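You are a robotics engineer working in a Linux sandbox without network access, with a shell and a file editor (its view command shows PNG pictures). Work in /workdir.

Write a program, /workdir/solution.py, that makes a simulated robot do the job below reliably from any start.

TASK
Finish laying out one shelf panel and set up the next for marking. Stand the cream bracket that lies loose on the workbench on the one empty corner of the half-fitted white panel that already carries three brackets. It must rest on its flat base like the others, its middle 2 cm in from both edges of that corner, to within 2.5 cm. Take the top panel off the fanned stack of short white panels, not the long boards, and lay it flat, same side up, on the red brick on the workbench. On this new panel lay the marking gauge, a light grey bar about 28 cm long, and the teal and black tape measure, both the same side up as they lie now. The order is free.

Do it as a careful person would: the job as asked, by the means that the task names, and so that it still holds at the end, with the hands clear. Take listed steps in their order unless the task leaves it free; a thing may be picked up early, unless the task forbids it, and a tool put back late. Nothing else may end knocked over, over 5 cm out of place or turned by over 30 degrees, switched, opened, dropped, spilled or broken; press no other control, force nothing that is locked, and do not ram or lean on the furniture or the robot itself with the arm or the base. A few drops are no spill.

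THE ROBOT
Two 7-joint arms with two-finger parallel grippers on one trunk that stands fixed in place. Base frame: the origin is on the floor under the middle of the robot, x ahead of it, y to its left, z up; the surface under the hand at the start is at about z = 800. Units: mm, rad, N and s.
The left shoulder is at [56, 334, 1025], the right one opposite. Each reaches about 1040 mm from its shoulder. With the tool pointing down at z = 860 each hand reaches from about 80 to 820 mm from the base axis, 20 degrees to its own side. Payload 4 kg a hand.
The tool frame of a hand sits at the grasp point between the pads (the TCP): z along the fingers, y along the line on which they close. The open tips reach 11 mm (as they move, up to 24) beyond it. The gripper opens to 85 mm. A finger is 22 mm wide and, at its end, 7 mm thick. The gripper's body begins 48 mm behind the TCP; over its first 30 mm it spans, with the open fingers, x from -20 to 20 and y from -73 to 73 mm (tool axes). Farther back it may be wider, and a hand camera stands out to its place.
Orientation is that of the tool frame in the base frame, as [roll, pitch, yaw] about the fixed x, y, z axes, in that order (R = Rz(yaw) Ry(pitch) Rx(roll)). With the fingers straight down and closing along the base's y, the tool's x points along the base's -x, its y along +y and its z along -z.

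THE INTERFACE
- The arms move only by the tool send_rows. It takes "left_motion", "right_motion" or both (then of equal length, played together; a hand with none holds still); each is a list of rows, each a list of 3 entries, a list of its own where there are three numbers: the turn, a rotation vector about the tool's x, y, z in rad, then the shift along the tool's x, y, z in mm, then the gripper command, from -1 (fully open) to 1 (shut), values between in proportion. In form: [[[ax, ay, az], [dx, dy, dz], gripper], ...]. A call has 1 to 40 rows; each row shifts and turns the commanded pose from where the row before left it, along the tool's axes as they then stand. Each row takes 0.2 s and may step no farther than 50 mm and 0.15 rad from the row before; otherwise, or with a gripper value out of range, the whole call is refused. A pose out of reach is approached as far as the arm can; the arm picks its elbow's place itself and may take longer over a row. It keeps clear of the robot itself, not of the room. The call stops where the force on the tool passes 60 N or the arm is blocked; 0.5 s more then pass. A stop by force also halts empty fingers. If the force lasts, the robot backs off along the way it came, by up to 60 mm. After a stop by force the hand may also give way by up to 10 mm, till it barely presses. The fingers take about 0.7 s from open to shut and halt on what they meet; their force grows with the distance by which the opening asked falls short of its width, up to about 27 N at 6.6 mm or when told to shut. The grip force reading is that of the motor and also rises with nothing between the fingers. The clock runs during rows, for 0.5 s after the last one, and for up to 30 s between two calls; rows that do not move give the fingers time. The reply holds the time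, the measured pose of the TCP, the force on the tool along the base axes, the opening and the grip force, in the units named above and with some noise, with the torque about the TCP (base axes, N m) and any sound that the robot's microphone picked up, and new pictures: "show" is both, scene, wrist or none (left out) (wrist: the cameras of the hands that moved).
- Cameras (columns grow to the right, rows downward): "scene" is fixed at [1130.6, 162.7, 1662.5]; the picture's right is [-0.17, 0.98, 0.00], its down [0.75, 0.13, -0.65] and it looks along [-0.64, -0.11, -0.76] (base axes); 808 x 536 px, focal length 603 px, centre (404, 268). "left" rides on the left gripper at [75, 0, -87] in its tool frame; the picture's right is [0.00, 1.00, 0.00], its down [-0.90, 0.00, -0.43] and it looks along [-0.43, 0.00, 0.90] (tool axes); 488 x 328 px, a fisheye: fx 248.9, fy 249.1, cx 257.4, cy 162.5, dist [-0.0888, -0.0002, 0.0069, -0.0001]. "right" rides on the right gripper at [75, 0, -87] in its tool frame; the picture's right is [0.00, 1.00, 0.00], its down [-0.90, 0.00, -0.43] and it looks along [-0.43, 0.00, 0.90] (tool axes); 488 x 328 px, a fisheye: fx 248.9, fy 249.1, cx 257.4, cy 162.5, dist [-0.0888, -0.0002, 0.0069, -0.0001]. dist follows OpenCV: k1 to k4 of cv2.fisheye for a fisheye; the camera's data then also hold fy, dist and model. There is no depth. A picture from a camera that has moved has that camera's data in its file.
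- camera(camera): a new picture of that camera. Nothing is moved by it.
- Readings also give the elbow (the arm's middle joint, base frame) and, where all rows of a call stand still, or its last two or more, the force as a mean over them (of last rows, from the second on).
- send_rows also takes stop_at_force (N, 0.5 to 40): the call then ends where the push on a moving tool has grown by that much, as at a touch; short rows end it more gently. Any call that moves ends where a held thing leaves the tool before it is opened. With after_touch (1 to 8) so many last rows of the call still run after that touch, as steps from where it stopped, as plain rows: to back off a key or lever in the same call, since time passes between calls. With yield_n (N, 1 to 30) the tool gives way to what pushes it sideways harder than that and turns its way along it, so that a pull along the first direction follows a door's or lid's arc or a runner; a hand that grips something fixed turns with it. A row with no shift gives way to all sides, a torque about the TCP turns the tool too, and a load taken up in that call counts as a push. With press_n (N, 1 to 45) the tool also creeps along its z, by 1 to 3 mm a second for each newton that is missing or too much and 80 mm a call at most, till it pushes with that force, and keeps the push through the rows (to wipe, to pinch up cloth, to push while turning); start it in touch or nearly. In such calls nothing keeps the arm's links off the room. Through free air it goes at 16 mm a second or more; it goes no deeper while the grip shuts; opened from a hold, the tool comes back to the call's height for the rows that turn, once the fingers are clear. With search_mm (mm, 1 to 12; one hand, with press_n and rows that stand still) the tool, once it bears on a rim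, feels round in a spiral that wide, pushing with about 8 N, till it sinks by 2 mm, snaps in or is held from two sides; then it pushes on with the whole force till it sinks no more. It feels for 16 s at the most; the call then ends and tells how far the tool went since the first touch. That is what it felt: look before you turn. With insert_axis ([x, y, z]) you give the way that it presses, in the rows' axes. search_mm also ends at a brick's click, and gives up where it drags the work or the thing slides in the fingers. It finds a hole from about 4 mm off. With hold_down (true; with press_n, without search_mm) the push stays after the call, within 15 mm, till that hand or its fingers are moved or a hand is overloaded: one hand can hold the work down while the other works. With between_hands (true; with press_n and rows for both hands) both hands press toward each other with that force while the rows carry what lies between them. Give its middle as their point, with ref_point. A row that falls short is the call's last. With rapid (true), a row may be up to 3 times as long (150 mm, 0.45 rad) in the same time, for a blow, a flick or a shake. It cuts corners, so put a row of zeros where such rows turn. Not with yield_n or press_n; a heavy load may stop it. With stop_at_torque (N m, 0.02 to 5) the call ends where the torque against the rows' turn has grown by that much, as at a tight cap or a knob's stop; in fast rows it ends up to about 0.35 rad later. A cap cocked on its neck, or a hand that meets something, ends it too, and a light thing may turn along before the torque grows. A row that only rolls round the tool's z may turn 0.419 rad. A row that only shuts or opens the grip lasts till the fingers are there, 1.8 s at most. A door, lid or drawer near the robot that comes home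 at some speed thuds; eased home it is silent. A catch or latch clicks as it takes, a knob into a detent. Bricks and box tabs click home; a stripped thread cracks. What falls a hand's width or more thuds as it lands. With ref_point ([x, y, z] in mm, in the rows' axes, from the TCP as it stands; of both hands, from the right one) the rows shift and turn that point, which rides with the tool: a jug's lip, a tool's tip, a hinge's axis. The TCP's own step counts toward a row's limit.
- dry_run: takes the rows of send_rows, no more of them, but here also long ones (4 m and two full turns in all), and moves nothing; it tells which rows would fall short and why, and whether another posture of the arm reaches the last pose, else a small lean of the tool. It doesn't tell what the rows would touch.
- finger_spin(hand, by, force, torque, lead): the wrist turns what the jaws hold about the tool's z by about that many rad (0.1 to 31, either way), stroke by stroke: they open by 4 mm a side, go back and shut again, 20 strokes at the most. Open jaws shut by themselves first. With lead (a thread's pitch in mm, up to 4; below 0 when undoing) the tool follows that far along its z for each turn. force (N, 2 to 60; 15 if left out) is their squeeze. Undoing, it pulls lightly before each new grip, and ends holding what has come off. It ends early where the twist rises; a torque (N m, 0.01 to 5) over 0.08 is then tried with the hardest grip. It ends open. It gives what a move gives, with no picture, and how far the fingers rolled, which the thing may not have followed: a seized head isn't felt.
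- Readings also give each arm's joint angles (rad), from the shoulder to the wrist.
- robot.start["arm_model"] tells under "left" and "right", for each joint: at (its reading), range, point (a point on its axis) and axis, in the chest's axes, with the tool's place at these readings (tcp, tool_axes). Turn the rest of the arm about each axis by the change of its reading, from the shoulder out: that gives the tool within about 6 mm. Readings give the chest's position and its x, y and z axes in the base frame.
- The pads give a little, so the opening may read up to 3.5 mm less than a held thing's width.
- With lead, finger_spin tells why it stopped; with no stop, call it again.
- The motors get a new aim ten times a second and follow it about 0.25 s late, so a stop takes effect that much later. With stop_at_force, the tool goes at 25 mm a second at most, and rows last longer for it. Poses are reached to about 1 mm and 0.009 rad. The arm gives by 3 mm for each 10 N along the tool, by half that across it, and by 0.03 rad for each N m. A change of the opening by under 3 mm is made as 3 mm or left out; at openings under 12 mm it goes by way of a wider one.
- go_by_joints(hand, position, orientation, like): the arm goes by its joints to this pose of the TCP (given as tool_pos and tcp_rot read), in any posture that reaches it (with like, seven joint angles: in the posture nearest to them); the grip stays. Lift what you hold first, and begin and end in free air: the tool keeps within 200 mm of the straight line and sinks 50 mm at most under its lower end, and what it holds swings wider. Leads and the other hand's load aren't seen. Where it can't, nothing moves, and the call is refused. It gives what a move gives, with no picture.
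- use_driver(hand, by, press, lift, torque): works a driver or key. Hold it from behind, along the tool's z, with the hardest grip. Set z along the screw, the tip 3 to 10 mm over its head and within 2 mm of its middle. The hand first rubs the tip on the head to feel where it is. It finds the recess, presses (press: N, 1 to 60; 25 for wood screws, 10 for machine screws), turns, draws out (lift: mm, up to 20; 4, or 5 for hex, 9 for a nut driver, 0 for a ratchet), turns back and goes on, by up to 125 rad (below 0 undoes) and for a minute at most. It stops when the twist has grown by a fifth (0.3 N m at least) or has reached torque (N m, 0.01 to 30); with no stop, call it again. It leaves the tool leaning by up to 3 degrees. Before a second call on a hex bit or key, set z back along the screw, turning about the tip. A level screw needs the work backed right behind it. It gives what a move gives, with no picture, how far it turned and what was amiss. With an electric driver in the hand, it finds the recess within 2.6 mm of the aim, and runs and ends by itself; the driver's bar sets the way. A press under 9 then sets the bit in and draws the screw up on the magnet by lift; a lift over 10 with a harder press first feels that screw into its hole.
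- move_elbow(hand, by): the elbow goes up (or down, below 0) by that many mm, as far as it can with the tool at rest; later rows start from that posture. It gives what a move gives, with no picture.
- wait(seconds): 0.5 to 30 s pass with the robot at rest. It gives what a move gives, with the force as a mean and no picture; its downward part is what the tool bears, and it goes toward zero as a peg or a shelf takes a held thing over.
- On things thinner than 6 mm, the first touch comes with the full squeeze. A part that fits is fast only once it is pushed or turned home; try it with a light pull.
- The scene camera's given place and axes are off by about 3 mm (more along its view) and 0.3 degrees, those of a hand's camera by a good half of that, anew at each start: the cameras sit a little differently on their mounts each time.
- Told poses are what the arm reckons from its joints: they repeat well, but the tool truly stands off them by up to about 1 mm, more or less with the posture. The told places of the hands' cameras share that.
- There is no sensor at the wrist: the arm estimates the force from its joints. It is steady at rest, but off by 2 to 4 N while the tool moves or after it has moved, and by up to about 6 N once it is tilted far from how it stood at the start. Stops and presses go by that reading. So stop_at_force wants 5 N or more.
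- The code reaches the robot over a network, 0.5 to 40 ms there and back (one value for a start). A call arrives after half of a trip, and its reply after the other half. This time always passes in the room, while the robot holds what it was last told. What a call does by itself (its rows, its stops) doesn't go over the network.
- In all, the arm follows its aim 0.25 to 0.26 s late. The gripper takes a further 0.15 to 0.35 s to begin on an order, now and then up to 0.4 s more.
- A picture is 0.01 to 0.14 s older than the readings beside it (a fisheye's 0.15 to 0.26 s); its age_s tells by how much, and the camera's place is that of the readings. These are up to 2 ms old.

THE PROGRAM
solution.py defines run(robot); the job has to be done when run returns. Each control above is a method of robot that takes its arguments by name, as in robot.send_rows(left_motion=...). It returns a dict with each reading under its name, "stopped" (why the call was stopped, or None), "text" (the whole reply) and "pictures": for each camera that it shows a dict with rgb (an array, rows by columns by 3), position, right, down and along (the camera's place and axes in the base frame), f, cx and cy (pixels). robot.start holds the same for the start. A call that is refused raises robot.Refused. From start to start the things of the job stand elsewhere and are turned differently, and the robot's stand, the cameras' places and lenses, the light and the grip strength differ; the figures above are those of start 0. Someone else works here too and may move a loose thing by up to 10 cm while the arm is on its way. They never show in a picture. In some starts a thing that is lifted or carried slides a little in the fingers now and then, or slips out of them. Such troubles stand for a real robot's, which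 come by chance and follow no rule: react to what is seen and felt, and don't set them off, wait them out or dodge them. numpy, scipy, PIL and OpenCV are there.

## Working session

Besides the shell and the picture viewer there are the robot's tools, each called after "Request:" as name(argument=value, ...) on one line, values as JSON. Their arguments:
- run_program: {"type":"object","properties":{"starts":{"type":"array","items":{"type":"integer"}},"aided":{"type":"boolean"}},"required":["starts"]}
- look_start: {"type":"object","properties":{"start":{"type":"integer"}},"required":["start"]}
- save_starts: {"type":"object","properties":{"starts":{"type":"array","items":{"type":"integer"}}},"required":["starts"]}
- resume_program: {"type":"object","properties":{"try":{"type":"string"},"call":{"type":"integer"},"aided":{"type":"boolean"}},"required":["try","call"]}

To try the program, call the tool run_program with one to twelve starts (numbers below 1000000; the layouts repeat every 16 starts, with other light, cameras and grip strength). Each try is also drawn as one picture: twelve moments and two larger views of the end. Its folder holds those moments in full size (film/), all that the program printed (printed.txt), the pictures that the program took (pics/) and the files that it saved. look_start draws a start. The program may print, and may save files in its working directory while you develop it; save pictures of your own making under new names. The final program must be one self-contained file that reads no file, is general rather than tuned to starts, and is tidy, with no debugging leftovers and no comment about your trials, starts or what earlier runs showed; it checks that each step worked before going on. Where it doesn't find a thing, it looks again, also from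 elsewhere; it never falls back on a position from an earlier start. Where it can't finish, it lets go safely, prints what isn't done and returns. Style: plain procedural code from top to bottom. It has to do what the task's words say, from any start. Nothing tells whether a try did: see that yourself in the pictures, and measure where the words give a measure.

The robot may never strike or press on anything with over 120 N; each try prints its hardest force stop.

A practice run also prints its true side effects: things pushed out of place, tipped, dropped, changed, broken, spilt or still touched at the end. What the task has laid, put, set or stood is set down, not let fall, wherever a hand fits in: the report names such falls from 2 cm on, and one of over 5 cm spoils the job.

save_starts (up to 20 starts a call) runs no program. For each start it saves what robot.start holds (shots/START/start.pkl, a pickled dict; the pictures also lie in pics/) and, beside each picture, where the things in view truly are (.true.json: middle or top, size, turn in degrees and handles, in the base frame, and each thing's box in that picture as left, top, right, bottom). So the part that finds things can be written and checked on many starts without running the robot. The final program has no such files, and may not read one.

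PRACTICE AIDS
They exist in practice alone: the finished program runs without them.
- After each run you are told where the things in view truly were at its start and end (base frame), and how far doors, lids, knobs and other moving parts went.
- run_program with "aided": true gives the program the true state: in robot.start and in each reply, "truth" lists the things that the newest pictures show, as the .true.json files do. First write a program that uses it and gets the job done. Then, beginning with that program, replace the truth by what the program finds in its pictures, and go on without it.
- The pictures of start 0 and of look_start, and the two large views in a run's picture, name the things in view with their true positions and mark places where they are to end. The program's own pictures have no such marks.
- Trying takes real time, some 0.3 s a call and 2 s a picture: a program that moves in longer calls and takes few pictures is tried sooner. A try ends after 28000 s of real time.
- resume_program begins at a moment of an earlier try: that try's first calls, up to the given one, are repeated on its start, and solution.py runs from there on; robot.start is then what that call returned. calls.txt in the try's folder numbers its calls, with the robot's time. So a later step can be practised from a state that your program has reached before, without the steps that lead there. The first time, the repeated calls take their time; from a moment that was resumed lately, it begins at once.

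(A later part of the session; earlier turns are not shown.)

```bash
cd /workdir && cat src/bb_lie.py src/c_move.py
```

```text
# ---------------------------------------------------------------- seeing a small thing in any lie

def box_edges(box, gap):
    """The edges of a box in short pieces: for each, its two ends and the normals of its two faces."""
    bounds, pieces = np.reshape(box, (3, 2)), []
    for axis, first, second in product(range(3), (0, 1), (0, 1)):
        a, b = (axis + 1) % 3, (axis + 2) % 3
        ticks = np.linspace(*bounds[axis], int(np.ceil(np.ptp(bounds[axis]) / gap)) + 1)
        for ends in zip(ticks, ticks[1:]):
            piece = np.zeros((4, 3))
            piece[:2, axis], piece[:2, a], piece[:2, b] = ends, bounds[a, first], bounds[b, second]
            piece[2, a], piece[3, b] = 2 * first - 1, 2 * second - 1
            pieces.append(piece)
    return pieces


def line_edges(points, *normals):
    return [np.array([start, end, normals[0], normals[-1]]) for start, end in zip(points, points[1:])]


def patch(points, normal, sign=1):
    """Spots of a face: for each, its point, its normal and whether a cue is wanted there."""
    return np.c_[points, np.broadcast_to(normal, np.shape(points)), np.broadcast_to(sign, len(points))]


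@cache
def marks(kind):
    """The edges by which a thing is known, and for each cue its weight and its spots."""
    up, down = [0, 0, 1], [0, 0, -1]
    if kind == "gauge":
        line = np.outer(np.linspace(-134, 134, 10), [1, 0, 0]) + [0, 0, -4]
        faces = [patch(line + normal * [0, 9.5, 4], normal) for normal in np.array([up, down, [0, 1, 0], [0, -1, 0]])]
        return np.array(box_edges(own_box(kind), 31)), {"white": (0.3, np.vstack(faces))}
    if kind == "tape":
        ring = np.vstack([circle(26.5, 10), [26.5, 0]])
        edges = line_edges(raised(ring, 0), up) + line_edges(raised(ring, -36), down)
        top = np.vstack([circle(22.5, 8), circle(30, 8), circle(11, 10)])
        tabs = 29 * heading(np.array([0.38, 1.8, 2.9])).T
        top, bottom = np.vstack([top, tabs]), np.vstack([circle(11, 8), circle(22, 6), circle(30, 8), tabs])
        around = circle(1, 12)
        rim = tape_outline()[np.argmax(around @ tape_outline().T, axis=1)] - 3 * around
        teal = np.vstack([patch(raised(top, 0), up, pattern(kind, *top.T)),
                          patch(raised(bottom, -36), down, np.where(np.hypot(*bottom.T) < 29.5, 1, -1))])
        case = np.vstack([patch(raised(rim, z), raised(around, side)) for z, side in ((-5, 1), (-31, -1))])
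        return np.array(edges), {"teal": (0.4, teal), "case": (0.3, case)}
    edges = [edge for edge in box_edges((-8, 8, -9.5, 9.5, -19, 0), 10) if edge[:2, 2].max() > -19]
    edges += line_edges(raised([[6, 7], [-6, 7], [-6, -7], [6, -7], [6, 7]], 0), up)
    white = [patch(raised([[7, 0], [-7, 0], [0, 8.3], [0, -8.3]], 0), up), patch(raised(circle(4, 3), -19), down)]
    for side in (1, -1):
        past_tube = np.array([side * 0.8, 0, 0.6])
        ear = np.array([[8, 7], [13.5, 7], [18.5, 5], [20.5, 0], [18.5, -5], [13.5, -7], [8, -7]]) * side
        edges += line_edges(raised(ear, -17), past_tube, down)
        white += [patch(raised(side * np.array([[13, 5], [13, -5], [18.5, 0]]), -16), past_tube),
                  patch(raised(side * np.array([[13, 5], [13, -5], [18.5, 0]]), -19), down),
                  patch([[u, side * 9.5, z] for u, z in product((-4, 4), (-4, -14))], [0, side, 0])]
    socket = patch(raised([[3, 4], [-3, 4], [-3, -4], [3, -4]], 0), up)
    return np.array(edges), {"white": (0.2, np.vstack(white)), "hollow": (0.2, socket)}


def likeness(views, kind, middles, axes, field):
    """From -1 to 1: how well the views show the thing with each of these middles and attitudes.

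    What is mostly hidden or out of view counts for less.
    """
    edges, cues = marks(kind)
    sums = {cue: np.zeros((3, len(axes))) for cue in ("edges", *cues)}

    def placed(points):
        return np.float32(np.einsum("hij,nj->hni", axes, points + [0, 0, SIZE[kind][2] / 2]) + middles[:, None])

    starts, ends = placed(edges[:, 0]), placed(edges[:, 1])
    points = {cue: placed(spots[:, :3]) for cue, (_, spots) in cues.items()}
    for view in views:
        eye = np.einsum("hi,hij->hj", view["position"] - middles, axes)
        distance = np.linalg.norm(eye, axis=1, keepdims=True)
        eye, nearness = eye / distance, (300 / distance) ** 2
        (c0, r0), (c1, r1) = project(view, starts), project(view, ends)
        at, dc, dr = ((c0 + c1) / 2, (r0 + r1) / 2, cv2.INTER_LINEAR), c1 - c0, r1 - r0
        cos, sin = np.moveaxis(cv2.remap(view["cues"][field], *at), -1, 0)
        found = [("edges", at, np.maximum(eye @ edges[:, 2].T, eye @ edges[:, 3].T) > 0.05,
                  (cos * (dc ** 2 - dr ** 2) + sin * 2 * dc * dr) / (dc ** 2 + dr ** 2 + 1))]
        for cue, (_, spots) in cues.items():
            at, normals = (*project(view, points[cue]), cv2.INTER_LINEAR), spots[:, 3:6].T
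            facing = ramp(eye @ normals, 0.15, 0.6) * ((axes[:, 2] @ normals > 0.5) | (cue != "white"))
            found.append((cue, at, facing, spots[:, 6] * (2 * cv2.remap(view["cues"][cue], *at) - 1)))
        for cue, at, facing, agreement in found:
            seen = nearness * facing * cv2.remap(np.float32(view["seen"]), *at)
            sums[cue] += [(seen * agreement).mean(1), seen.mean(1), (nearness * facing).mean(1)]
    weights = {cue: weight for cue, (weight, _) in cues.items()}
    weights["edges"] = 1 - sum(weights.values())
    return sum(weights[cue] * total / (np.maximum(seen, 0.4 * whole) + 0.02) for cue, (total, seen, whole) in sums.items())


def climb(score, middles, axes, shifts, turns, rounds):
    """Better each guess by random steps that grow shorter. Gives the guesses, the best first."""
    random, count = np.random.default_rng(0), 60
    for size in np.geomspace(1, 0.15, rounds):
        steps = size * random.normal(size=(len(axes), count, 6)) * (random.random((len(axes), count, 6)) < 0.6)
        steps[:, 0] = 0
        tried = (middles[:, None] + np.einsum("hij,hnj->hni", axes, steps[..., :3] * shifts[0])
                 * shifts[1]).reshape(-1, 3)
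        spins = turned((steps[..., 3:] * turns[0]).reshape(-1, 3)).reshape(len(axes), count, 3, 3)
        rolls = turned((steps[..., 3:] * turns[1]).reshape(-1, 3)).reshape(len(axes), count, 3, 3)
        tried_axes = (spins @ axes[:, None] @ rolls).reshape(-1, 3, 3)
        scores = score(tried, tried_axes).reshape(-1, count)
        best = (scores.argmax(1) + count * np.arange(len(axes)))[np.argsort(-scores.max(1))]
        middles, axes = tried[best], tried_axes[best]
    return middles, axes, scores.ravel()[best]


def fit_nearby(views, kind, place):
    """The best fit that a small thing finds by sliding a little way, and its likeness."""
    middles, axes = middle_of(kind, place)[None], attitude(place)[None]
    start, spin = middles[0], [0, 0, 5 / SIZE[kind][0]]
    for field, reach in (("blurred", 3.0), ("sharp", 1.5)):
        middles, axes, scores = climb(
            lambda m, a: likeness(views, kind, m, a, field) - 0.002 * np.linalg.norm(m - start, axis=1),
            middles, axes, (reach, [1, 1, 0]), (spin, 0), 8)
    return place_at(kind, middles[0], axes[0]), scores[0]


def stable_lies(kind):
    """The attitudes in which a thing can rest on a flat top."""
    rolls = [[quarter * np.pi / 2, 0, 0] for quarter in range(2 if kind == "gauge" else 4)]
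    return turned(rolls + [[0, -np.pi / 2, 0]] * (kind == "tape"))


def ground_under(points, others):
    """The height of the highest top that lies under each point."""
    ground = np.full(points.shape[:-1], BENCH)
    for place, box in others:
        over = box_distance(place, box, points * [1, 1, 0] + [0, 0, place[2]]) == 0
        ground = np.where(over & (points[..., 2] > place[2] - 8), np.maximum(ground, place[2]), ground)
    return ground


def settled(views, kind, middle, axes, ground):
    """The place for a fit: flat on the ground, unless the thing clearly leans on something."""
    up = max(stable_lies(kind)[:, 2], key=lambda up: up @ axes[2])
    if kind == "gauge":
        axes = tipped(axes, up * np.sqrt(1 - axes[2, 0] ** 2) + [axes[2, 0], 0, 0])
    place, flat = place_at(kind, middle, axes), resting(kind, middle, tipped(axes, up), ground)
    if np.abs(to_base(place, hull(kind)) - to_base(flat, hull(kind)))[:, 2].max() > 9:
        return place
    return fit_nearby(views, kind, flat)[0]


def fit_anyhow(views, kind, centre, radius, clutter, others):
    """The best fit of a small thing near a point, be it upright, tipped over or leaning."""
    random, body, count = np.random.default_rng(0), hull(kind)[::3] + [0, 0, SIZE[kind][2] / 2], 4000
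    lies, guesses = stable_lies(kind), []

    def score(middles, axes, field):
        offsets = np.einsum("hij,nj->hni", axes, body)
        points = middles[:, None] + offsets
        gap = (points[..., 2] - ground_under(points, others)).min(1)
        overlap = (clearance(clutter, others, middles[:, None] + 0.6 * offsets[:, ::3]) <= 0).mean(1)
        return likeness(views, kind, middles, axes, field) - 0.02 * np.maximum(np.abs(gap - 1) - 3, 0) - 0.5 * overlap

    for _ in range(6 + int(radius / 4)):
        axes = turned(np.outer(random.uniform(-np.pi, np.pi, count), [0, 0, 1]))
        leans = random.uniform(-0.6, 0.6, (count, 3)) * [kind != "gauge", 1, 0] * (random.random((count, 1)) < 0.4)
        axes = axes @ turned(leans) @ lies[random.integers(len(lies), size=count)]
        spots = centre[:2] + (radius * np.sqrt(random.random(count)) * heading(random.uniform(0, 7, count))).T
        ground = np.where(random.random(count) < 0.6, ground_under(raised(spots, BENCH + 100), others), BENCH)
        middles = np.c_[spots, ground - (axes[:, 2] @ body.T).min(1)]
        best = np.argsort(-likeness(views, kind, middles, axes, "blurred"))[:100]
        guesses += zip(score(middles[best], axes[best], "blurred"), middles[best], axes[best])
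    _, middles, axes = map(np.array, zip(*sorted(guesses, key=lambda guess: -guess[0])[:80]))
    shift, spin = np.array([3 + 17 * (kind == "gauge"), 3, 3]), 4 / np.array([30, *[max(SIZE[kind][0] / 2, 20)] * 2])
    for field, size, keep in (("blurred", 1.5, 80), ("blurred", 0.8, 24), ("sharp", 0.5, 12)):
        middles, axes, scores = climb(lambda m, a: score(m, a, field), middles[:keep], axes[:keep],
                                      (size * shift, 1), (0, size * spin), 8)

    return settled(views, kind, middles[0], axes[0], ground_under(middles[0], others)), scores[0]


# ---------------------------------------------------------------- moving

def measured(reading, hand):
    axes = Rotation.from_euler("xyz", reading[hand + "_tcp_rot"]).as_matrix()
    return pose_of(reading[hand + "_tool_pos"], axes @ DOWN)


def posture(hand, pose):
    """How the arm stands at a pose with its elbow up."""
    axes = tool_axes(pose)
    wrist = pose[:3] - WRIST_TO_TCP * axes[:, 2] - [58, 334 * SIDE[hand], 1025]
    distance = np.linalg.norm(wrist)
    out = wrist / distance
    up = ([0, 0, 1] - out[2] * out) / np.hypot(*out[:2])
    along = min((UPPER_ARM ** 2 - FOREARM ** 2 + distance ** 2) / (2 * distance), UPPER_ARM)
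    elbow = along * out + np.sqrt(UPPER_ARM ** 2 - along ** 2) * up
    forearm = (wrist - elbow) / np.linalg.norm(wrist - elbow)
    hinge = np.cross(axes[:, 2], forearm)
    return SimpleNamespace(wrist=wrist, distance=distance, bearing=np.arctan2(wrist[1], wrist[0]),
                           bend=np.arccos(forearm @ axes[:, 2]),
                           roll=np.arctan2(np.cross(hinge, axes[:, 1]) @ axes[:, 2], hinge @ axes[:, 1]))


def strain(hand, pose):
    """The cost of a pose near the ends of the joints; infinite beyond them."""
    arm = posture(hand, pose)
    if not 248 < arm.distance <= STRETCH or arm.bend > 1.98 or abs(arm.roll) > 2.95:
        return np.inf
    return (1.5 * ramp(arm.distance, 700, STRETCH) + 1.5 * ramp(arm.distance, 270, 248)
            + 2 * ramp(arm.bend, 0.35, 0.1) + 4 * ramp(abs(arm.roll), 2.4, 2.95))


def within_reach(hand, pose):
    """The pose, drawn in level toward the shoulder if the arm falls short of it."""
    wrist = posture(hand, pose).wrist
    share = np.sqrt((STRETCH - 6) ** 2 - wrist[2] ** 2) / np.hypot(*wrist[:2])
    return shifted(pose, *(wrist[:2] * min(share - 1, 0)))


def at_height(hand, pose, z):
    return within_reach(hand, shifted(pose, z=z - pose[2]))


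def unwound(hand, start, end, roll):
    """The end pose, with its yaw counted the way round that keeps the last joint off its stop."""
    before, after = posture(hand, start), posture(hand, end)
    guess = start[3] + roll - after.roll + after.bearing - before.bearing
    return np.r_[end[:3], guess + wrap(end[3] - guess), end[4:]]


def subdivided(paths, step, turn):
    """The paths (lists of poses of equal length) with no leg longer than step and turn."""
    paths = np.array(paths)
    dense = [paths[:, 0]]
    for start, end in zip(paths.swapaxes(0, 1)[:-1], paths.swapaxes(0, 1)[1:]):
        change = end - start
        count = max(np.linalg.norm(change[:, :3], axis=1).max() / step,
                    np.linalg.norm(change[:, 3:], axis=1).max() / turn, 1)
        dense.extend(np.linspace(start, end, int(np.ceil(count)) + 1)[1:])
    return np.array(dense).swapaxes(0, 1)


def rows_along(path, opening):
    axes = [tool_axes(pose) for pose in path]
    return [[Rotation.from_matrix(axes[i].T @ axes[i + 1]).as_rotvec().tolist(),
             (axes[i].T @ (path[i + 1][:3] - path[i][:3])).tolist(), 1 - 2 * opening / OPEN]
            for i in range(len(path) - 1)]


def from_here(bot, paths, step, turn):
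    """The paths of the hands, begun where the hands stand and cut into rows."""
    whole = []
    for hand, path in paths.items():
        here = measured(bot.reading, hand)
        here[3] = path[0][3] + wrap(here[3] - path[0][3])
        whole.append([here, *path])
    return dict(zip(paths, subdivided(whole, step, turn)))


def play(bot, paths, **options):
    """Move the hands as the paths go, one row a leg. Tells why the move stopped early, if it did."""
    rows = {hand + "_motion": rows_along(path, bot.opening[hand]) for hand, path in paths.items()}
    for first in range(0, len(next(iter(rows.values()))), 40):
        bot.reading = bot.robot.send_rows(**{name: part[first:first + 40] for name, part in rows.items()}, **options)
        if bot.reading["stopped"]:
            break
    return bot.reading["stopped"]


def move(bot, paths, step=35.0, turn=0.13, **options):
    """Move the hands through the poses, and make sure that they got there."""
    stopped = play(bot, from_here(bot, paths, step, turn), **options)
    for hand, path in paths.items():
        if stopped or np.linalg.norm(measured(bot.reading, hand)[:3] - path[-1][:3]) > 8:
            raise Trouble(f"the {hand} hand did not get where it was sent ({stopped or 'out of reach'})")


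def feel_along(bot, ends, step, force):
    """Move the hands straight toward the end poses, gently. Tells whether they met something."""
    return bool(play(bot, from_here(bot, {hand: [end] for hand, end in ends.items()}, step, 0.05),
                     stop_at_force=force))


def feasible(bot, paths):
    """Whether the arms can follow the paths from where they stand."""
    for step in (40, 80, 160, 1000):
        dense = from_here(bot, paths, step, step / 160)
        if len(next(iter(dense.values()))) <= 41:
            break
    rows = {hand + "_motion": rows_along(path, bot.opening[hand]) for hand, path in dense.items()}
    try:
        return "every row is in reach" in bot.robot.dry_run(**rows)["text"]
    except bot.robot.Refused:
        return False


def set_fingers(bot, hand, opening):
    bot.opening[hand] = opening
    play(bot, {hand: [measured(bot.reading, hand)] * 2})
    return bot.reading[hand + "_grip_width"]


def way_over(bot, hand, end):
    """The path of an empty hand: up, across and down to the end pose."""
    here = measured(bot.reading, hand)
    start, over = (at_height(hand, pose, max(pose[2], TRAVEL)) for pose in (here, end))
    over = unwound(hand, start, over, SIDE[hand] * bot.reading[hand + "_joint angles"][6])
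    return [start, over, np.r_[end[:3], over[3:]]]


def travel(bot, ends):
    move(bot, {hand: way_over(bot, hand, end) for hand, end in ends.items()})


def untwist(bot, hands):
    """Bring back into the plain posture an arm that has twisted itself."""
    for hand in hands:
        angles = bot.reading[hand + "_joint angles"]
        if abs(angles[0]) > 1.5 or abs(angles[2]) > 1.1:
            try:
                bot.reading = bot.robot.go_by_joints(
                    hand=hand, position=bot.reading[hand + "_tool_pos"], orientation=bot.reading[hand + "_tcp_rot"],
                    like=[-0.23, 0.23, 0, 1.6, 0, 1.3, 0.23])
            except bot.robot.Refused:
                pass


def park(bot, hands=HANDS):
    ends = {hand: np.array([460, 430 * SIDE[hand], TRAVEL + 25, np.pi, 0, 0]) for hand in hands}
    ends = {hand: end for hand, end in ends.items()
            if np.linalg.norm(measured(bot.reading, hand)[:3] - end[:3]) > 10}
    if ends:
        travel(bot, ends)
    untwist(bot, hands)


def look(bot, cameras):
    """New pictures, taken once the arms have come to rest."""
    bot.reading = bot.robot.wait(seconds=0.5)
    return [digest(bot.robot.camera(camera=camera)["pictures"][camera], camera, bot.reading) for camera in cameras]
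```

```bash
cd /workdir && cat src/d_plan.py
```

```text
# ---------------------------------------------------------------- planning

def obstacles(bot, *ignored):
    return [solid for kind, solid in solids(bot.places).items() if kind not in ignored]


def beside(others, kind, place):
    """Those of the other things that stand higher than what a thing lies on."""
    return [(other, box) for other, box in others if other[2] > to_base(place, hull(kind))[:, 2].min() + 3]


def crowding(distances, margin):
    """The cost of coming closer than margin to something; the last axis runs over a part's points."""
    return (8 * ramp(distances.min(-1), margin, 0) ** 2 + 0.2 * np.minimum((distances < 1).sum(-1), 60)).sum()


def posed(points, poses):
    return np.array([np.asarray(points) @ tool_axes(pose).T + pose[:3] for pose in poses])


def part_crowding(bot, others, points, margin):
    return crowding(clearance(bot.clutter, others, points), margin)


def hand_crowding(bot, others, opening, poses):
    return sum(part_crowding(bot, others, posed(part, poses), margin)
               for part, margin in zip(hand_points(opening), (8, 20)))


def viewpoint(bot, hand, point, x, y):
    """A free pose, off a point by x and y, from which the hand's camera sees it from close by."""
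    def cost(pose):
        sight = (point - pose[:3]) @ tool_axes(pose) - [75, 0, -87]
        return (strain(hand, pose) + 5 * abs(np.arctan2(sight[0], sight[2]) + 0.3) + (pose[2] - point[2]) / 100
                + 10 * hand_crowding(bot, obstacles(bot), OPEN, [shifted(pose, z=-25), pose, shifted(pose, z=50)]))

    heights = np.linspace(min(point[2] + 130, TRAVEL), TRAVEL, 4)
    return min((within_reach(hand, np.array([point[0] + x, point[1] + y, z, np.pi, lean, 0]))
                for z, lean in product(heights, (0, 0.15, 0.3, 0.45, 0.6))), key=cost)


def thing_points(kind):
    """Points on a thing that is carried, in its own frame."""
    if kind != "tape":
        return box_skin(own_box(kind), 10)
    return np.vstack([hull(kind), raised(np.outer(np.arange(45, 110, 10), heading(LOOP)), -36)])


def holds(kind):
    """Where the pads can close on a thing, in its own frame. For each hold: the line that they
    close on, its middle, the width there, the opening for it, the tips' gap to the ground, a cost."""
    middle = np.array([0, 0, -SIZE[kind][2] / 2])
    u, v, w = np.eye(3)
    if kind == "bracket":
        return [(v, middle, 19, 44, 2, 0), (u, middle, 16, 50, 6, 4)]
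    if kind == "gauge":
        return [(line, middle + shift * u, width, opening, 0.8, (shift / 25) ** 2)
                for (line, width, opening), shift in product(((v, 19, 44), (w, 8, 22)), (0, 20, -20, 40, -40))]
    found = [(w, middle, 36, 60, 5, 0)]
    for turn in np.arange(-3, 4) * np.pi / 12:      # any farther round, a pad would press on the lock
        line = turned(turn * w) @ v
        low, high = np.sort(hull(kind) @ line)[[0, -1]]
        if high - low < 75:
            found.append((line, middle + line * (high + low) / 2, high - low, OPEN, 5, 4 * abs(turn)))
    return found


def grips(kind, place, goal):
    """The ways to hold a thing that suit both how it lies and how it is to lie, in its own frame."""
    ups = np.array([attitude(place)[2], attitude(goal)[2]])
    grounds = (hull(kind) @ ups.T).min(0)
    askew = {"bracket": [0], "gauge": np.arange(-4, 5) * 0.05, "tape": np.arange(-2, 3) * 0.1}[kind]
    found = []
    for (line, middle, width, opening, gap, cost), sign in product(holds(kind), (1, -1)):
        if np.abs(ups @ line).max() > 0.7:
            continue
        sideways = np.cross(ups.sum(0), sign * line)
        sideways /= np.linalg.norm(sideways)
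        square = np.c_[sideways, sign * line, np.cross(sideways, sign * line)]
        tips = np.array([[x, side * (span / 2 + thick), tip_reach(span)] for x, side, thick, span in
                         product((11, -11), (1, -1), (0, 7), (width, opening))])
        for along, across in product(np.arange(-6, 7) * 0.15, askew):
            axes = square @ turned([across, 0, 0]) @ turned([0, along, 0])
            camera_up, _, tips_up = (ups @ axes).T
            slack = opening - width - abs(across) * SIZE[kind][2]
            if camera_up.min() > -0.58 and tips_up.max() < -0.54 and slack > 9:
                depth = ((grounds + gap - ups @ middle - (tips @ axes.T @ ups.T).min(0)) / tips_up).min()
                extra = (3 * abs(along) + 10 * ramp(abs(along), 0.45, 0.9) + 2400 * across ** 2 / width
                         + 5 * ramp(slack, 14, 9))
                found += [SimpleNamespace(hand=hand, axes=axes, point=middle + depth * axes[:, 2], width=width,
                                          opening=opening, cost=cost + extra) for hand in HANDS]
    return sorted(found, key=lambda grip: grip.cost)


def approach(kind, place, grip):
    """The poses from which the hand looks at a thing, just clear of it, and round it."""
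    axes = attitude(place) @ grip.axes
    pose = pose_of(to_base(place, grip.point), axes @ DOWN)
    height = min(np.ptp(to_base(place, hull(kind))[:, 2]), 2 * SIZE[kind][1])
    high, near = (shifted(pose, *(rise * axes[:, 2] / axes[2, 2])) for rise in (125, height + 12))
    return [within_reach(grip.hand, high), near, pose]


def rank_grips(bot, kind, goal, others, count):
    """The best grips on a thing where it lies, each with its cost and its approach."""
    place, found = bot.places[kind], []
    others = beside(others, kind, place)
    for grip in grips(kind, place, goal):
        if len(found) >= count and grip.cost > found[-1].cost:
            break
        high, near, pose = grip.path = approach(kind, place, grip)
        grip.cost += max(strain(grip.hand, near), strain(grip.hand, pose))
        if np.isfinite(grip.cost):
            grip.cost += hand_crowding(bot, others, grip.opening, [pose, near, (near + high) / 2, high])
            found = sorted(found + [grip], key=lambda grip: grip.cost)[:count]
    return found


def carry_path(plan, place):
    """The poses from the grasp to just over the goal, and the one at the goal."""
    hand = plan.grip.hand
    grasp, drop = (approach(plan.kind, end, plan.grip)[-1] for end in (place, plan.goal))
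    drop = unwound(hand, grasp, drop, posture(hand, grasp).roll)
    height = max(grasp[2], drop[2]) + plan.rise
    out = within_reach(hand, shifted(grasp, *plan.exit, 16))
    return [grasp, shifted(grasp, z=8), out, at_height(hand, out, height), at_height(hand, drop, height),
            shifted(drop, z=18), drop]


def choose_route(bot, plan):
    """Set the way out from the grasp and the height of the carry. Gives their cost."""
    place, others, grasp = bot.places[plan.kind], obstacles(bot, plan.kind), plan.grip.path[-1]
    held = (to_base(place, thing_points(plan.kind)) - grasp[:3]) @ tool_axes(grasp)

    def cost(rise, exit):
        plan.rise, plan.exit = rise, exit
        path = carry_path(plan, place)
        poses = subdivided([path[1:-2]], 25, 0.15)[0]
        return (0.3 * hand_crowding(bot, others, plan.grip.width, [*poses, *subdivided([path[-3:-1]], 25, 1)[0]])
                + 0.3 * part_crowding(bot, others, posed(held, poses), 20) + 0.04 * rise + 0.02 * np.hypot(*exit))

    rises, exits = range(20, 160, 15), [(0, 0), *circle(30, 8), *circle(60, 8)]
    rise = min(rises, key=lambda rise: cost(rise, (0, 0)))
    exit = min(exits, key=lambda exit: cost(rise, exit))
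    return cost(min(rises, key=lambda rise: cost(rise, exit)), exit)


def plan_move(bot, kind, goals):
    """Plans to bring a thing to one of the goals (each a place and a cost), the best first."""
    others, plans = obstacles(bot, kind), []
    for grip, (goal, cost) in product(rank_grips(bot, kind, goals[0][0], others, 14), goals):
        plan = SimpleNamespace(kind=kind, grip=grip, goal=goal, rise=20, exit=(0, 0))
        path = carry_path(plan, bot.places[kind])
        plan.cost = cost + grip.cost + strain(grip.hand, path[-1]) + 0.4 * abs(path[-1][3] - path[0][3])
        if np.isfinite(plan.cost):
            around_goal = beside(others, kind, goal)
            plan.cost += hand_crowding(bot, around_goal, grip.opening, approach(kind, goal, grip))
            plan.cost += part_crowding(bot, around_goal, to_base(goal, thing_points(kind)), 10)
            plans.append(plan)
    plans = sorted(plans, key=lambda plan: plan.cost)[:6]
    for plan in plans:
        plan.cost += choose_route(bot, plan)
    return sorted(plans, key=lambda plan: plan.cost)


def clamp(place, gap, rise=0.0):
    """Both hands' poses with the corners of the open fingers gap from the panel's long edges."""
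    poses = {}
    for hand in HANDS:
        yaw = place[3] + SIDE[hand] * np.pi / 2
        pose = np.r_[0, 0, 0, yaw, -CLAMP_LEAN * heading(yaw)]
        corner = to_base(place, [0, SIDE[hand] * (SIZE["panel"][1] / 2 + gap), rise - SIZE["panel"][2] / 2])
        pose[:3] = corner - tool_axes(pose) @ [11, 0, tip_reach(OPEN)]
        poses[hand] = pose
    return poses


def clamp_paths(places, gap=0.0, rise=0.0):
    return {hand: [clamp(place, gap, rise)[hand] for place in places] for hand in HANDS}


def plan_panel(bot, waiting):
    """Places for the panel on the brick, the best first: clear of things, with room left to take
    those that are waiting. Each has the cost of getting at each of them."""
    brick, box = bot.places["brick"], own_box("panel")
    others, skin = obstacles(bot, "panel", "brick"), box_skin(box, 12)
    takes = {kind: [(grip.cost, posed(np.vstack(hand_points(grip.opening)), grip.path).reshape(-1, 3))
                    for grip in rank_grips(bot, kind, brick, obstacles(bot, kind, "panel"), 25)] for kind in waiting}
    plans = []
    for yaw, offset in product(np.radians(np.arange(-78, 79, 6)), (0, 15, -15, 30, -30)):
        goal = level(*(brick[:2] + offset * heading(yaw)), brick[2] + SIZE["panel"][2], yaw)
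        hands = clamp(goal, 20)
        cost = (sum(strain(hand, pose) for hand, pose in hands.items()) + (offset / 20) ** 2
                + 2 * abs(np.sin(yaw - brick[3])) + 0.5 * abs(yaw - bot.places["panel"][3]))
        if np.isfinite(cost):
            cost += 2 * part_crowding(bot, others, to_base(goal, skin), 28)
            cost += hand_crowding(bot, others, OPEN, hands.values())
            access = {}
            for kind, options in takes.items():
                lifted = raised(to_base(bot.places[kind], hull(kind))[:, :2], goal[2])
                access[kind] = 0.5 * crowding(box_distance(goal, box, lifted), 15) + min(
                    (own - options[0][0] + 2 * crowding(box_distance(goal, box, points), 20)
                     for own, points in options), default=0)
            plans.append(SimpleNamespace(goal=goal, access=access,
                                         cost=cost + sum(min(value, ASIDE_COST) for value in access.values())))
    return sorted(plans, key=lambda plan: plan.cost)


def panel_route(bot, start, goal):
    """The panel's places from the stack to over the brick, high enough to pass over all between."""
    others, skin = obstacles(bot, "panel", "stack"), box_skin(own_box("panel"), 12)

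    def cost(route):
        places = subdivided([route[1:]], 25, 0.12)[0]
        places = places[np.linalg.norm(places[:, :2] - start[:2], axis=1) > 40]
        return (0.1 * route[1][2] + part_crowding(bot, others, np.array([to_base(at, skin) for at in places]), 22)
                + sum(hand_crowding(bot, others, OPEN, path) for path in clamp_paths(places).values()))

    return min(([start, shifted(start, z=rise), shifted(goal, z=start[2] + rise - goal[2])]
                for rise in range(25, 110, 10)), key=cost)


def goals_aside(bot, kind, axes, panel=None):
    """Free places on the bench for a thing with this attitude, clear of where the panel is to go."""
    others = obstacles(bot, kind)
    if panel is not None:
        others.append((panel, own_box("panel", panel[2] - BENCH)))
    last, body, goals = bot.places[kind], thing_points(kind), []
    for spot in grid(np.add(around(last, 250), [0, 1, 0, 1]), BENCH + 25, 25).reshape(-1, 3):
        reach = min(posture(hand, level(*spot, 0)).distance for hand in HANDS)
        room = clearance(bot.clutter, others, spot[None])[0]
        if spot[0] > 330 + SIZE[kind][0] / 3 and reach < STRETCH - 20 and room > 20:
            for turn in np.arange(-2, 3) * np.pi / 4:
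                goal = resting(kind, spot, turned([0, 0, turn]) @ axes, BENCH)
                goals.append((goal, 8 * ramp(room, 100, 40) + part_crowding(bot, others, to_base(goal, body), 30)
                              + np.linalg.norm(spot[:2] - last[:2]) / 150 + 0.3 * abs(turn)))
    return sorted(goals, key=lambda goal: goal[1])[:20]


def righted(kind, place):
    """The attitude in which a tipped-over thing is let go, so that it tips on toward its base."""
    if tilt(place) > 2.3:
        return tipped(attitude(place), [1, 0, 0] if kind == "tape" else [0, 1, 0], 1.35)
    return tipped(attitude(place), [0, 0, 1], 1.35 if kind == "bracket" else 0.7)


def goals_of(bot, kind):
    """The places where a small thing may end, each with a cost."""
    if kind == "bracket":
        return [(shifted(bot.places["corner"], yaw=turn), 0) for turn in (0, np.pi)]
    panel = bot.places["panel"]
    middle = np.clip(to_own(panel, bot.places["brick"][:3])[0], -20, 20)
    across, turns = (38, (0, np.pi)) if kind == "gauge" else (22, np.arange(12) * np.pi / 6)
    goals = [(level(*to_base(panel, [middle, side * across, SIZE[kind][2]]), panel[3] + turn),
              1.5 * abs(np.sin(turn + LOOP)) * (kind == "tape")) for side, turn in product((1, -1), turns)]
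    return [(goal, cost) for goal, cost in goals if all(
        box_distance(*solid, to_base(goal, hull(kind))).min() > 3 for solid in beside(obstacles(bot, kind), kind, goal))]
```

```bash
cd /workdir && cat src/e_act.py; cat dev/build.sh dev/tail.py dev/tr.sh
```

```text
# ---------------------------------------------------------------- finding

def look_round(bot, offset):
    """Pictures of the whole bench from both hands."""
    views = []
    for x, lean, right, left in ((450, 0.1, -460, -100), (450, 0.1, -280, 100), (450, 0.1, -80, 300),
                                 (450, 0.1, 100, 460), (600, 0.42, -80, 400), (600, 0.42, -260, 200),
                                 (600, 0.42, -440, 0), (765, 0.5, -280, 80), (765, 0.5, -80, 280)):
        travel(bot, {hand: within_reach(hand, np.array([x - offset, y + offset, TRAVEL + 45, np.pi, lean, 0]))
                     for hand, y in (("left", left), ("right", right))})
        views += look(bot, HANDS)
    park(bot)
    return views


def look_at(bot, point, offsets):
    """Pictures of a point from close by, taken by the nearer hand from each of the offsets."""
    hand = "left" if point[1] > 0 else "right"
    park(bot, [other for other in HANDS if other != hand])
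    bot.opening[hand] = OPEN
    views = []
    for x, y in offsets:
        travel(bot, {hand: viewpoint(bot, hand, point, x, y)})
        views += look(bot, [hand])
    return views


def seek(bot, views, kind):
    """Search pictures of the whole bench for a thing, and note its place if it is there."""
    if kind == "panel" and "stack" in bot.places:
        brick = bot.places["brick"]
        place, score = search(views, kind, brick[2] + SIZE[kind][2], around(brick, 70))
    elif kind == "panel":
        place, score = search_panel(views)
    elif kind == "bracket":
        clutter = map_clutter(views, bot.places)
        place, score = search(views, kind, BENCH + SIZE[kind][2],
                              room=lambda points: clearance(clutter, obstacles(bot), points))
    else:
        place, score = search(views, kind, BENCH + SIZE[kind][2])
    if score < GOOD_FIT[kind]:
        return
    bot.places[kind] = place
    if kind == "panel":
        bot.places.setdefault("stack", shifted(place, z=-SIZE[kind][2]))


def seek_corner(bot, views):
    """Note which corner of the shelf is bare, and the brackets on the other three."""
    spots = corner_spots(bot.places["shelf"])
    darkness = np.nan_to_num([socket_darkness(views, spot) for spot in spots], nan=1)
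    if darkness.min() < 0.3:
        bot.places["corner"] = spots.pop(darkness.argmin())
        bot.places.update({f"bracket {number}": spot for number, spot in enumerate(spots)})


def survey(bot, views):
    """Find the things whose places are not known, and map what else stands on the bench."""
    for offset in (0, 45):
        views = views + look_round(bot, offset)
        for kind in SOUGHT:
            if kind not in bot.places:
                seek(bot, views, kind)
        if "shelf" in bot.places and "corner" not in bot.places:
            seek_corner(bot, views)
        if all(kind in bot.places for kind in (*SOUGHT, "corner")):
            break
    bot.clutter = map_clutter(views, bot.places)


def require(bot, *kinds):
    if not all(kind in bot.places for kind in kinds):
        survey(bot, [])
    for kind in kinds:
        if kind not in bot.places:
            raise Trouble(f"the {kind} was not found")


def still_there(bot, views, kind):
    """Whether the views show a small thing where it is thought to be. Puts its place right."""
    last = bot.places[kind]
    place, score = fit_nearby(views, kind, last)
    newest = likeness(views[-1:], kind, middle_of(kind, place)[None], attitude(place)[None], "sharp")[0]
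    if min(score, newest + 0.1) < GOOD_LIKENESS[kind] or np.linalg.norm(place[:2] - last[:2]) > 12:
        return False
    bot.places[kind] = place
    return True


def find_again(bot, kind):
    """Look for a small thing from all round its last place, however it lies; then farther off."""
    last = middle_of(kind, bot.places.pop(kind))
    views = look_at(bot, np.r_[last[:2], ground_under(last, obstacles(bot))], ((-90, -80), (0, -80), (0, 80), (-90, 80)))
    place, score = fit_anyhow(views, kind, last, 130, bot.clutter, obstacles(bot))
    if score > GOOD_LIKENESS[kind]:
        if kind == "gauge" and tilt(place) > 1:
            # Its faces look alike; what tumbles onto its side turns its top the way that it went.
            middle, axes = middle_of(kind, place), attitude(place)
            place = place_at(kind, middle, axes if axes[:2, 2] @ (middle - last)[:2] > 0 else axes * [-1, 1, -1])
        bot.places[kind] = place
    require(bot, kind)


# ---------------------------------------------------------------- the small things

def choose(bot, kind, goals):
    """The best plan that the arm can carry out."""
    place = bot.places[kind]
    for plan in plan_move(bot, kind, goals) if goals else ():
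        hand = plan.grip.hand
        park(bot, [other for other in HANDS if other != hand])
        way = way_over(bot, hand, plan.grip.path[0])
        winding = way[-1][3] - plan.grip.path[0][3]
        rest = [shifted(pose, yaw=winding) for pose in plan.grip.path[1:] + carry_path(plan, place)[1:]]
        if feasible(bot, {hand: way + rest}):
            return plan
    raise Trouble(f"there is no way to move the {kind}")


def pick_up(bot, kind, grip):
    """Close the fingers on a thing, looking on the way down whether it is still in its place."""
    hand = grip.hand
    bot.opening[hand] = grip.opening
    travel(bot, {hand: grip.path[0]})
    views = look(bot, [hand])
    if not still_there(bot, views, kind):
        raise Trouble(f"the {kind} is not where it was")
    high, near, _ = approach(kind, bot.places[kind], grip)
    move(bot, {hand: [high, near]}, step=20, stop_at_force=12)
    if not still_there(bot, views + look(bot, [hand]), kind):
        move(bot, {hand: [high]}, step=20)
        raise Trouble(f"the {kind} is not where it was")
    _, near, grasp = approach(kind, bot.places[kind], grip)
    move(bot, {hand: [near]})
    if feel_along(bot, {hand: grasp}, 4, 9) and measured(bot.reading, hand)[2] > grasp[2] + 3:
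        move(bot, {hand: [near, high]}, step=15)
        raise Trouble(f"the fingers met something on their way to the {kind}")
    if not -9 < set_fingers(bot, hand, 0.0) - grip.width < 7 or bot.reading[hand + "_grip_width"] < 4:
        set_fingers(bot, hand, grip.opening)
        move(bot, {hand: [near, high]}, step=15)
        raise Trouble(f"the fingers did not close on the {kind}")
    bot.holding = [hand]


def carry(bot, plan):
    """Take the held thing to its goal, and lower it till it is felt to rest there."""
    kind, hand = plan.kind, plan.grip.hand
    path, width = carry_path(plan, bot.places[kind]), bot.reading[hand + "_grip_width"]
    drop = path[-1]

    def check_hold(stopped):
        here = measured(bot.reading, hand)
        axes = tool_axes(here) @ plan.grip.axes.T
        bot.places[kind] = pose_of(here[:3] - axes @ plan.grip.point, axes)
        if abs(bot.reading[hand + "_grip_width"] - width) > 5 or "left the tool" in (stopped or ""):
            bot.holding = []
            raise Trouble(f"the {kind} slipped out of the fingers")

    for legs, step in ((path[1:3], 5), (path[2:4], 15), (path[3:6], 18)):
        stopped = play(bot, from_here(bot, {hand: legs}, step, 0.1))
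        check_hold(stopped)
        if stopped or np.linalg.norm(measured(bot.reading, hand)[:3] - legs[-1][:3]) > 8:
            raise Trouble(f"the {kind} could not be carried ({stopped or 'out of reach'})")
    for _ in range(2):
        touched = feel_along(bot, {hand: shifted(drop, z=-8)}, 1.5, 6)
        check_hold(bot.reading["stopped"])
        if not touched or measured(bot.reading, hand)[2] < drop[2] + 3:
            break
    if not touched:
        raise Trouble(f"nothing was felt under the {kind}")


def release(bot, plan):
    """Open the fingers and draw them out. Gives pictures of the thing from the way up."""
    hand, views = plan.grip.hand, []
    set_fingers(bot, hand, plan.grip.opening)
    bot.holding = []
    bot.places[plan.kind] = plan.goal
    high, near, _ = approach(plan.kind, plan.goal, plan.grip)
    for pose, step in ((near, 6), (high, 20)):
        move(bot, {hand: [pose]}, step=step)
        views += look(bot, [hand])
    return views


def lies_at(kind, place, goal):
    """Whether a small thing lies flat at its goal, near enough."""
    off = middle_of(kind, place) - middle_of(kind, goal)
    return (tilt(place) < 0.15 and np.hypot(*off[:2]) < 12 and abs(off[2]) < 6
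            and abs(wrap(place[3] - goal[3], np.pi)) < 40 / SIZE[kind][0])


def put(bot, kind, goals):
    """Set a small thing down at one of the goals, righting it first if it has tipped over."""
    for _ in range(TRIES):
        try:
            upright = tilt(bot.places[kind]) < 1
            plan = choose(bot, kind, goals if upright else goals_aside(bot, kind, righted(kind, bot.places[kind])))
            pick_up(bot, kind, plan.grip)
            carry(bot, plan)
            views = release(bot, plan)
        except Trouble as trouble:
            print(trouble)
            let_go(bot)
            find_again(bot, kind)
            continue
        if not upright or not still_there(bot, views, kind):
            find_again(bot, kind)
        if upright and lies_at(kind, bot.places[kind], plan.goal):
            return plan.goal
    raise Trouble(f"the {kind} could not be put in its place")


def lay_small(bot, kind):
    require(bot, kind, "corner" if kind == "bracket" else "panel")
    bot.laid[kind] = put(bot, kind, goals_of(bot, kind))


def check_laid(bot):
    """Look once more at the small things that were laid, and strike off those that are amiss."""
    for kind in [kind for kind in SMALL if kind in bot.laid]:
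        goal = bot.laid.pop(kind)
        if not still_there(bot, look_at(bot, goal[:3], ((-45, -50), (-45, 50))), kind):
            find_again(bot, kind)
        if lies_at(kind, bot.places[kind], goal):
            bot.laid[kind] = goal


# ---------------------------------------------------------------- the panel

def make_room(bot):
    """Plans for the panel on the brick, once the things that it would cover are set aside."""
    waiting = [kind for kind in SMALL if kind in bot.places and kind not in bot.laid]
    plans = plan_panel(bot, waiting)
    for kind in waiting:
        if plans and plans[0].access[kind] > ASIDE_COST:
            put(bot, kind, goals_aside(bot, kind, attitude(level(0, 0, 0, bot.places[kind][3])), plans[0].goal))
            plans = plan_panel(bot, waiting)
    return plans


def measure_panel(bot):
    """Put both hands over the top panel, see where it lies, and feel how high."""
    place = bot.places["panel"]
    bot.opening = dict.fromkeys(HANDS, OPEN)
    travel(bot, clamp(place, 50, TRAVEL - place[2]))
    move(bot, clamp_paths([place], 20, 90))
    seen, score = refine(look(bot, HANDS), "panel", place)
    if score < GOOD_FIT["panel"] or np.linalg.norm(seen[:2] - place[:2]) > 12:
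        del bot.places["panel"], bot.places["stack"]
        raise Trouble("the top panel is not where it was")
    move(bot, clamp_paths([seen], -25, 35), step=15)
    if not feel_along(bot, clamp(seen, -25, -5), 1.5, 7):
        raise Trouble("the top panel was not felt")
    seen[2] = np.mean([posed([[-11, 0, tip_reach(OPEN)]], [measured(bot.reading, hand)])[0, 0, 2] for hand in HANDS])
    move(bot, {hand: [clamp(seen, gap, 22)[hand] for gap in (-25, 14)] for hand in HANDS}, step=10)
    bot.places["panel"] = seen
    return seen


def carry_panel(bot, places, step):
    """Move both hands through the places while they press on the panel's edges."""
    stopped = play(bot, clamp_paths(subdivided([places], step, 0.03)[0]), between_hands=True, press_n=CLAMP_FORCE)
    normal = heading(places[-1][3] + np.pi / 2)
    pressing = min(SIDE[hand] * normal @ bot.reading[hand + "_force"][:2] for hand in HANDS) > 6
    bot.holding = list(HANDS) if pressing else []
    if stopped or not pressing:
        raise Trouble(f"the panel could not be carried ({stopped or 'it is not between the hands'})")


def set_panel_down(bot, over, goal):
    carry_panel(bot, [over, shifted(goal, z=7)], 6)
    if not play(bot, clamp_paths(subdivided([[shifted(goal, z=7), shifted(goal, z=-7)]], 1, 1)[0]), stop_at_force=6):
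        raise Trouble("nothing was felt under the panel")
    bot.holding = []
    move(bot, clamp_paths([goal], 14, 1), step=3)
    move(bot, clamp_paths([goal], 25, 110), step=20)


def brick_stays(bot):
    """Whether the scene camera shows no bench where the brick should be, and no brick beside it."""
    brick = bot.places["brick"]
    if any(np.linalg.norm(brick[:2] - doubted[:2]) < 15 for doubted in bot.doubted):
        return True
    view = look(bot, ["scene"])[0]
    corners = to_base(brick, box_skin(own_box("brick"), 300))
    inside = ~ndimage.binary_dilation(~silhouette(view, corners), iterations=6)
    outside = silhouette(view, corners, 60) & ~silhouette(view, corners, 10)
    return (view["bench"][inside] > 0.8).sum() + (view["votes"]["red"][outside, 0] > 0.8).sum() < 0.1 * inside.sum()


def lay_panel(bot):
    require(bot, "brick", "panel")
    if np.linalg.norm(bot.places["panel"][:2] - bot.places["brick"][:2]) > 100:
        bot.places["panel"][3] = wrap(bot.places["panel"][3], np.pi)
        plans = make_room(bot)
        park(bot)
        start = measure_panel(bot)
        for plan in plans[:8]:
            route = panel_route(bot, start, plan.goal)
            if feasible(bot, clamp_paths(subdivided([route + [plan.goal]], 30, 0.1)[0], 3)):
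                break
        else:
            raise Trouble("there is no way to carry the panel to the brick")
        if feel_along(bot, clamp(start, 14), 3, 9):
            raise Trouble("the fingers met something beside the panel")
        move(bot, clamp_paths([start], 3), step=2)
        carry_panel(bot, [start] * 10, 1)
        del bot.places["panel"]
        carry_panel(bot, route[:2], 5)
        carry_panel(bot, route[1:], 12)
        if not brick_stays(bot):
            carry_panel(bot, route[:0:-1], 12)
            set_panel_down(bot, route[1], start)
            bot.doubted.append(bot.places.pop("brick"))
            del bot.places["stack"]
            raise Trouble("the brick is not where it was")
        set_panel_down(bot, route[-1], plan.goal)
        seek(bot, look(bot, HANDS), "panel")
        require(bot, "panel")
    bot.laid["panel"] = bot.places["panel"]


# ---------------------------------------------------------------- the job

def let_go(bot):
    """Set down what the hands still hold, open the fingers and take the hands up."""
    if bot.holding:
        poses = {hand: measured(bot.reading, hand) for hand in bot.holding}
        feel_along(bot, {hand: shifted(pose, z=BENCH + 15 - pose[2]) for hand, pose in poses.items()}, 3, 8)
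    if len(bot.holding) == 2:
        poses = {hand: measured(bot.reading, hand) for hand in HANDS}
        feel_along(bot, {hand: shifted(pose, *(15 * heading(pose[3]))) for hand, pose in poses.items()}, 3, 25)
    bot.holding = []
    for hand in HANDS:
        if bot.opening[hand] == 0:
            set_fingers(bot, hand, min(bot.reading[hand + "_grip_width"] + 22, OPEN))
    play(bot, from_here(bot, {hand: way_over(bot, hand, measured(bot.reading, hand))[:1] for hand in HANDS}, 15, 0.1))
    untwist(bot, HANDS)


def attempt(bot, step, *arguments):
    """Do a step; if it goes wrong, say so and let go."""
    try:
        step(bot, *arguments)
    except (Trouble, bot.robot.Refused) as trouble:
        print(trouble)
        let_go(bot)


def run(robot):
    bot = SimpleNamespace(robot=robot, reading=robot.start, opening=dict.fromkeys(HANDS, OPEN), holding=[],
                          places={}, laid={}, doubted=[], clutter=None)
    untwist(bot, HANDS)
    attempt(bot, survey, [digest(robot.start["pictures"][hand], hand, robot.start) for hand in HANDS])
    for _ in range(3):
        if "bracket" not in bot.laid:
            attempt(bot, lay_small, "bracket")
        if "panel" not in bot.laid:
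            attempt(bot, lay_panel)
        for kind in ("gauge", "tape"):
            if "panel" in bot.laid and kind not in bot.laid:
                attempt(bot, lay_small, kind)
        attempt(bot, check_laid)
        left = [kind for kind in ("panel", *SMALL) if kind not in bot.laid]
        if not left:
            break
    attempt(bot, park)
    print(f"Not done: the {', the '.join(left)}." if left else "The job is done.")
#!/bin/bash
# build.sh final | build.sh [drops dict]
cd /workdir; cat src/*.py > solution.py; [ "$1" = final ] || sed "s/__DROPS__/${1:-None}/" dev/tail.py >> solution.py
python3 -m py_compile solution.py && rm -rf __pycache__ && wc -l solution.py


# ======== development wrapper ========
import pickle as _pk, time as _tm, traceback as _tb
_LOG=[]; _TXT=[]; _stack=[]
def _p(*a): _TXT.append(' '.join(str(x) for x in a))
def _r(x): return np.round(np.array(x,float),2).tolist()
_DROPS=__DROPS__; _done={}; _arm={}
def _sabotage(s,name,kw):
    if not _DROPS or name!='send_rows' or not _stack or _stack[-1]!='carry':
        _arm.clear(); return None
    kind=[x for x in _stack if x.startswith('put:')][0][4:]
    if _done.get(kind,0)>=_DROPS.get(kind,0) or 'righting' in _arm or _RIGHTING[0]: return None
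    rng=np.random.default_rng([int(abs(s.start['left_tool_pos'][0])*10),_DROPS.get('seed',0),_done.get(kind,0),len(kind),ord(kind[0])])
    _arm['leg']=_arm.get('leg',0)+1
    if _arm['leg']!=rng.choice([2,3,3,3,3]): return None
    key=[k for k in kw if k.endswith('_motion')][0]; rows=kw[key]; at=int(rng.uniform(0.1,0.9)*len(rows))
    g=1-2*min(s.last[key[:-7]+'_grip_width']+22,85)/85
    s.r.send_rows(**{key:rows[:at]+[[r[0],r[1],g] for r in rows[at:at+3]]})
    r=s.r.send_rows(**{key:[[[0,0,0],[0,0,0],1]]})
    _done[kind]=_done.get(kind,0)+1
    return dict(r,stopped='DROP: the held thing left the tool')
_RIGHTING=[False]
_carry=carry
def carry(bot,plan):
    _RIGHTING[0]=tilt(plan.goal)>0.1; _carry(bot,plan)
class _Proxy:
    def __init__(s,r): s.r=r; s.start=r.start; s.Refused=r.Refused; s.last=r.start; s.n=0; s.note(r.start,'start')
    def note(s,r,name):
        for c,p in (r.get('pictures') or {}).items():
            _LOG.append(dict(cam=c,tag='/'.join(_stack),n=s.n,pic=p,truth=r.get('truth'),read={k:v for k,v in s.last.items() if k not in('pictures','truth','text')}))
    def __getattr__(s,name):
        def f(**kw):
            s.n+=1
            r=_sabotage(s,name,kw) or getattr(s.r,name)(**kw)
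            if 'left_tool_pos' in r: s.last=r
            s.note(r,name)
            if name=='dry_run': _p(s.n,'dry',r['text'][:200])
            elif name not in('camera','wait'):
                hs=[h for h in HANDS if h+'_motion' in kw or kw.get('hand')==h]
                kd=[x.split(':')[1] for x in _stack if x.startswith('put:')] or (['panel'] if 'lay_panel' in _stack else [])
                nm={'bracket':'shelf bracket','gauge':'marking gauge strip','tape':'tape measure','panel':'shelf panel'}.get(kd[0]) if kd else None
                tt=[t for t in r.get('truth') or [] if t['name']==nm and 'centre' in t]
                if tt and hs:
                    t=min(tt,key=lambda t:np.linalg.norm(np.array(t['centre'])-r[hs[0]+'_tool_pos'])); tr=f"T{t['centre']} y{t['yaw']} tl{t['tilt']}"
                else: tr=''
                _p(s.n,f"t{r['time_s']}",tr,'/'.join(_stack[-2:]),name if name!='send_rows' else '',' | '.join(f"{h[0]} {r[h+'_tool_pos']} F{r[h+'_force']} w{r[h+'_grip_width']} q7 {r[h+'_joint angles'][6]:.1f} q3 {r[h+'_joint angles'][2]:.1f}" for h in hs),(r['stopped'] or '')[:110],' '.join(l for l in r['text'].split('\n') if 'reach' in l or 'sound' in l or 'heard' in l or 'micro' in l)[:200])
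            return r
        return f
def _trace(name,show=None):
    g=globals()[name]
    def f(*a,**k):
        _stack.append(name+''.join(':'+x for x in a if isinstance(x,str))); t=_tm.process_time()
        try: o=g(*a,**k)
        finally: tag=_stack.pop()
        if show and show(o,*a) is not None: _p('  *',tag,show(o,*a),f'{_tm.process_time()-t:.1f}s')
        return o
    globals()[name]=f
for _n in ('look_round','put','lay_panel','let_go','find_again','pick_up','carry','release','check_laid','carry_panel','set_panel_down','park','feel_along','lay_small','measure_panel','make_room'): _trace(_n)
_trace('brick_stays',lambda o,*a:o)
_trace('survey',lambda o,bot,*a:({k:_r(v[:4]) for k,v in bot.places.items() if ' ' not in k}))
_trace('search',lambda o,*a:(_r(o[0]),round(float(o[1]),2)))
_trace('fit_nearby',lambda o,*a:(_r(o[0]),round(float(o[1]),2)))
_trace('fit_anyhow',lambda o,*a:(_r(o[0]),round(float(o[1]),2)))
_trace('refine',lambda o,*a:(_r(o[0]),round(float(o[1]),2)) if _stack and _stack[-1].startswith(('measure')) else None)
_trace('search_panel',lambda o,*a:(_r(o[0]),round(float(o[1]),2)))
_trace('choose',lambda o,*a:(o.grip.hand,_r(o.grip.width),_r(o.grip.path[-1]),_r(o.grip.cost),_r(o.goal),o.rise,_r(o.exit),_r(o.cost)))
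_trace('plan_panel',lambda o,*a:[(_r(p.goal),_r(p.cost),_r(list(p.access.values()))) for p in o[:2]])
_trace('panel_route',lambda o,*a:_r(o[1][2]-o[0][2]))
_run=run; _print=print
def print(*a): _p('!!',*a); _print(*a)
def run(robot):
    try: _run(_Proxy(robot))
    except Exception: _print(_tb.format_exc()[-900:])
    finally:
        _pk.dump(_LOG,open('log.pkl','wb')); open('trace.txt','w').write('\n'.join(_TXT))
#!/bin/bash
# compact trace: RUN [width] [grep]
grep -v -e "look_round" -e "/park" -e " park " -e "search:shelf" -e "search_panel" -e " dry " runs/$1/trace.txt | sed -e 's/lay_small:[a-z]*\///; s/: the force on the tool changed by as much as was asked.*/ TOUCH/; s/; the commanded.*//; s/ hand)/)/; s/put:[a-z]*\///; s/ q7.*q3 [-0-9.]*//; s/\.0\b//g; s/, /,/g; s/pick_up:[a-z]*/pick/; s/feel_along/feel/' | grep -e "${3:-.}" | cut -c1-${2:-200}
```

```bash
cd /workdir && dev/build.sh final
```

```text
1435 solution.py
```

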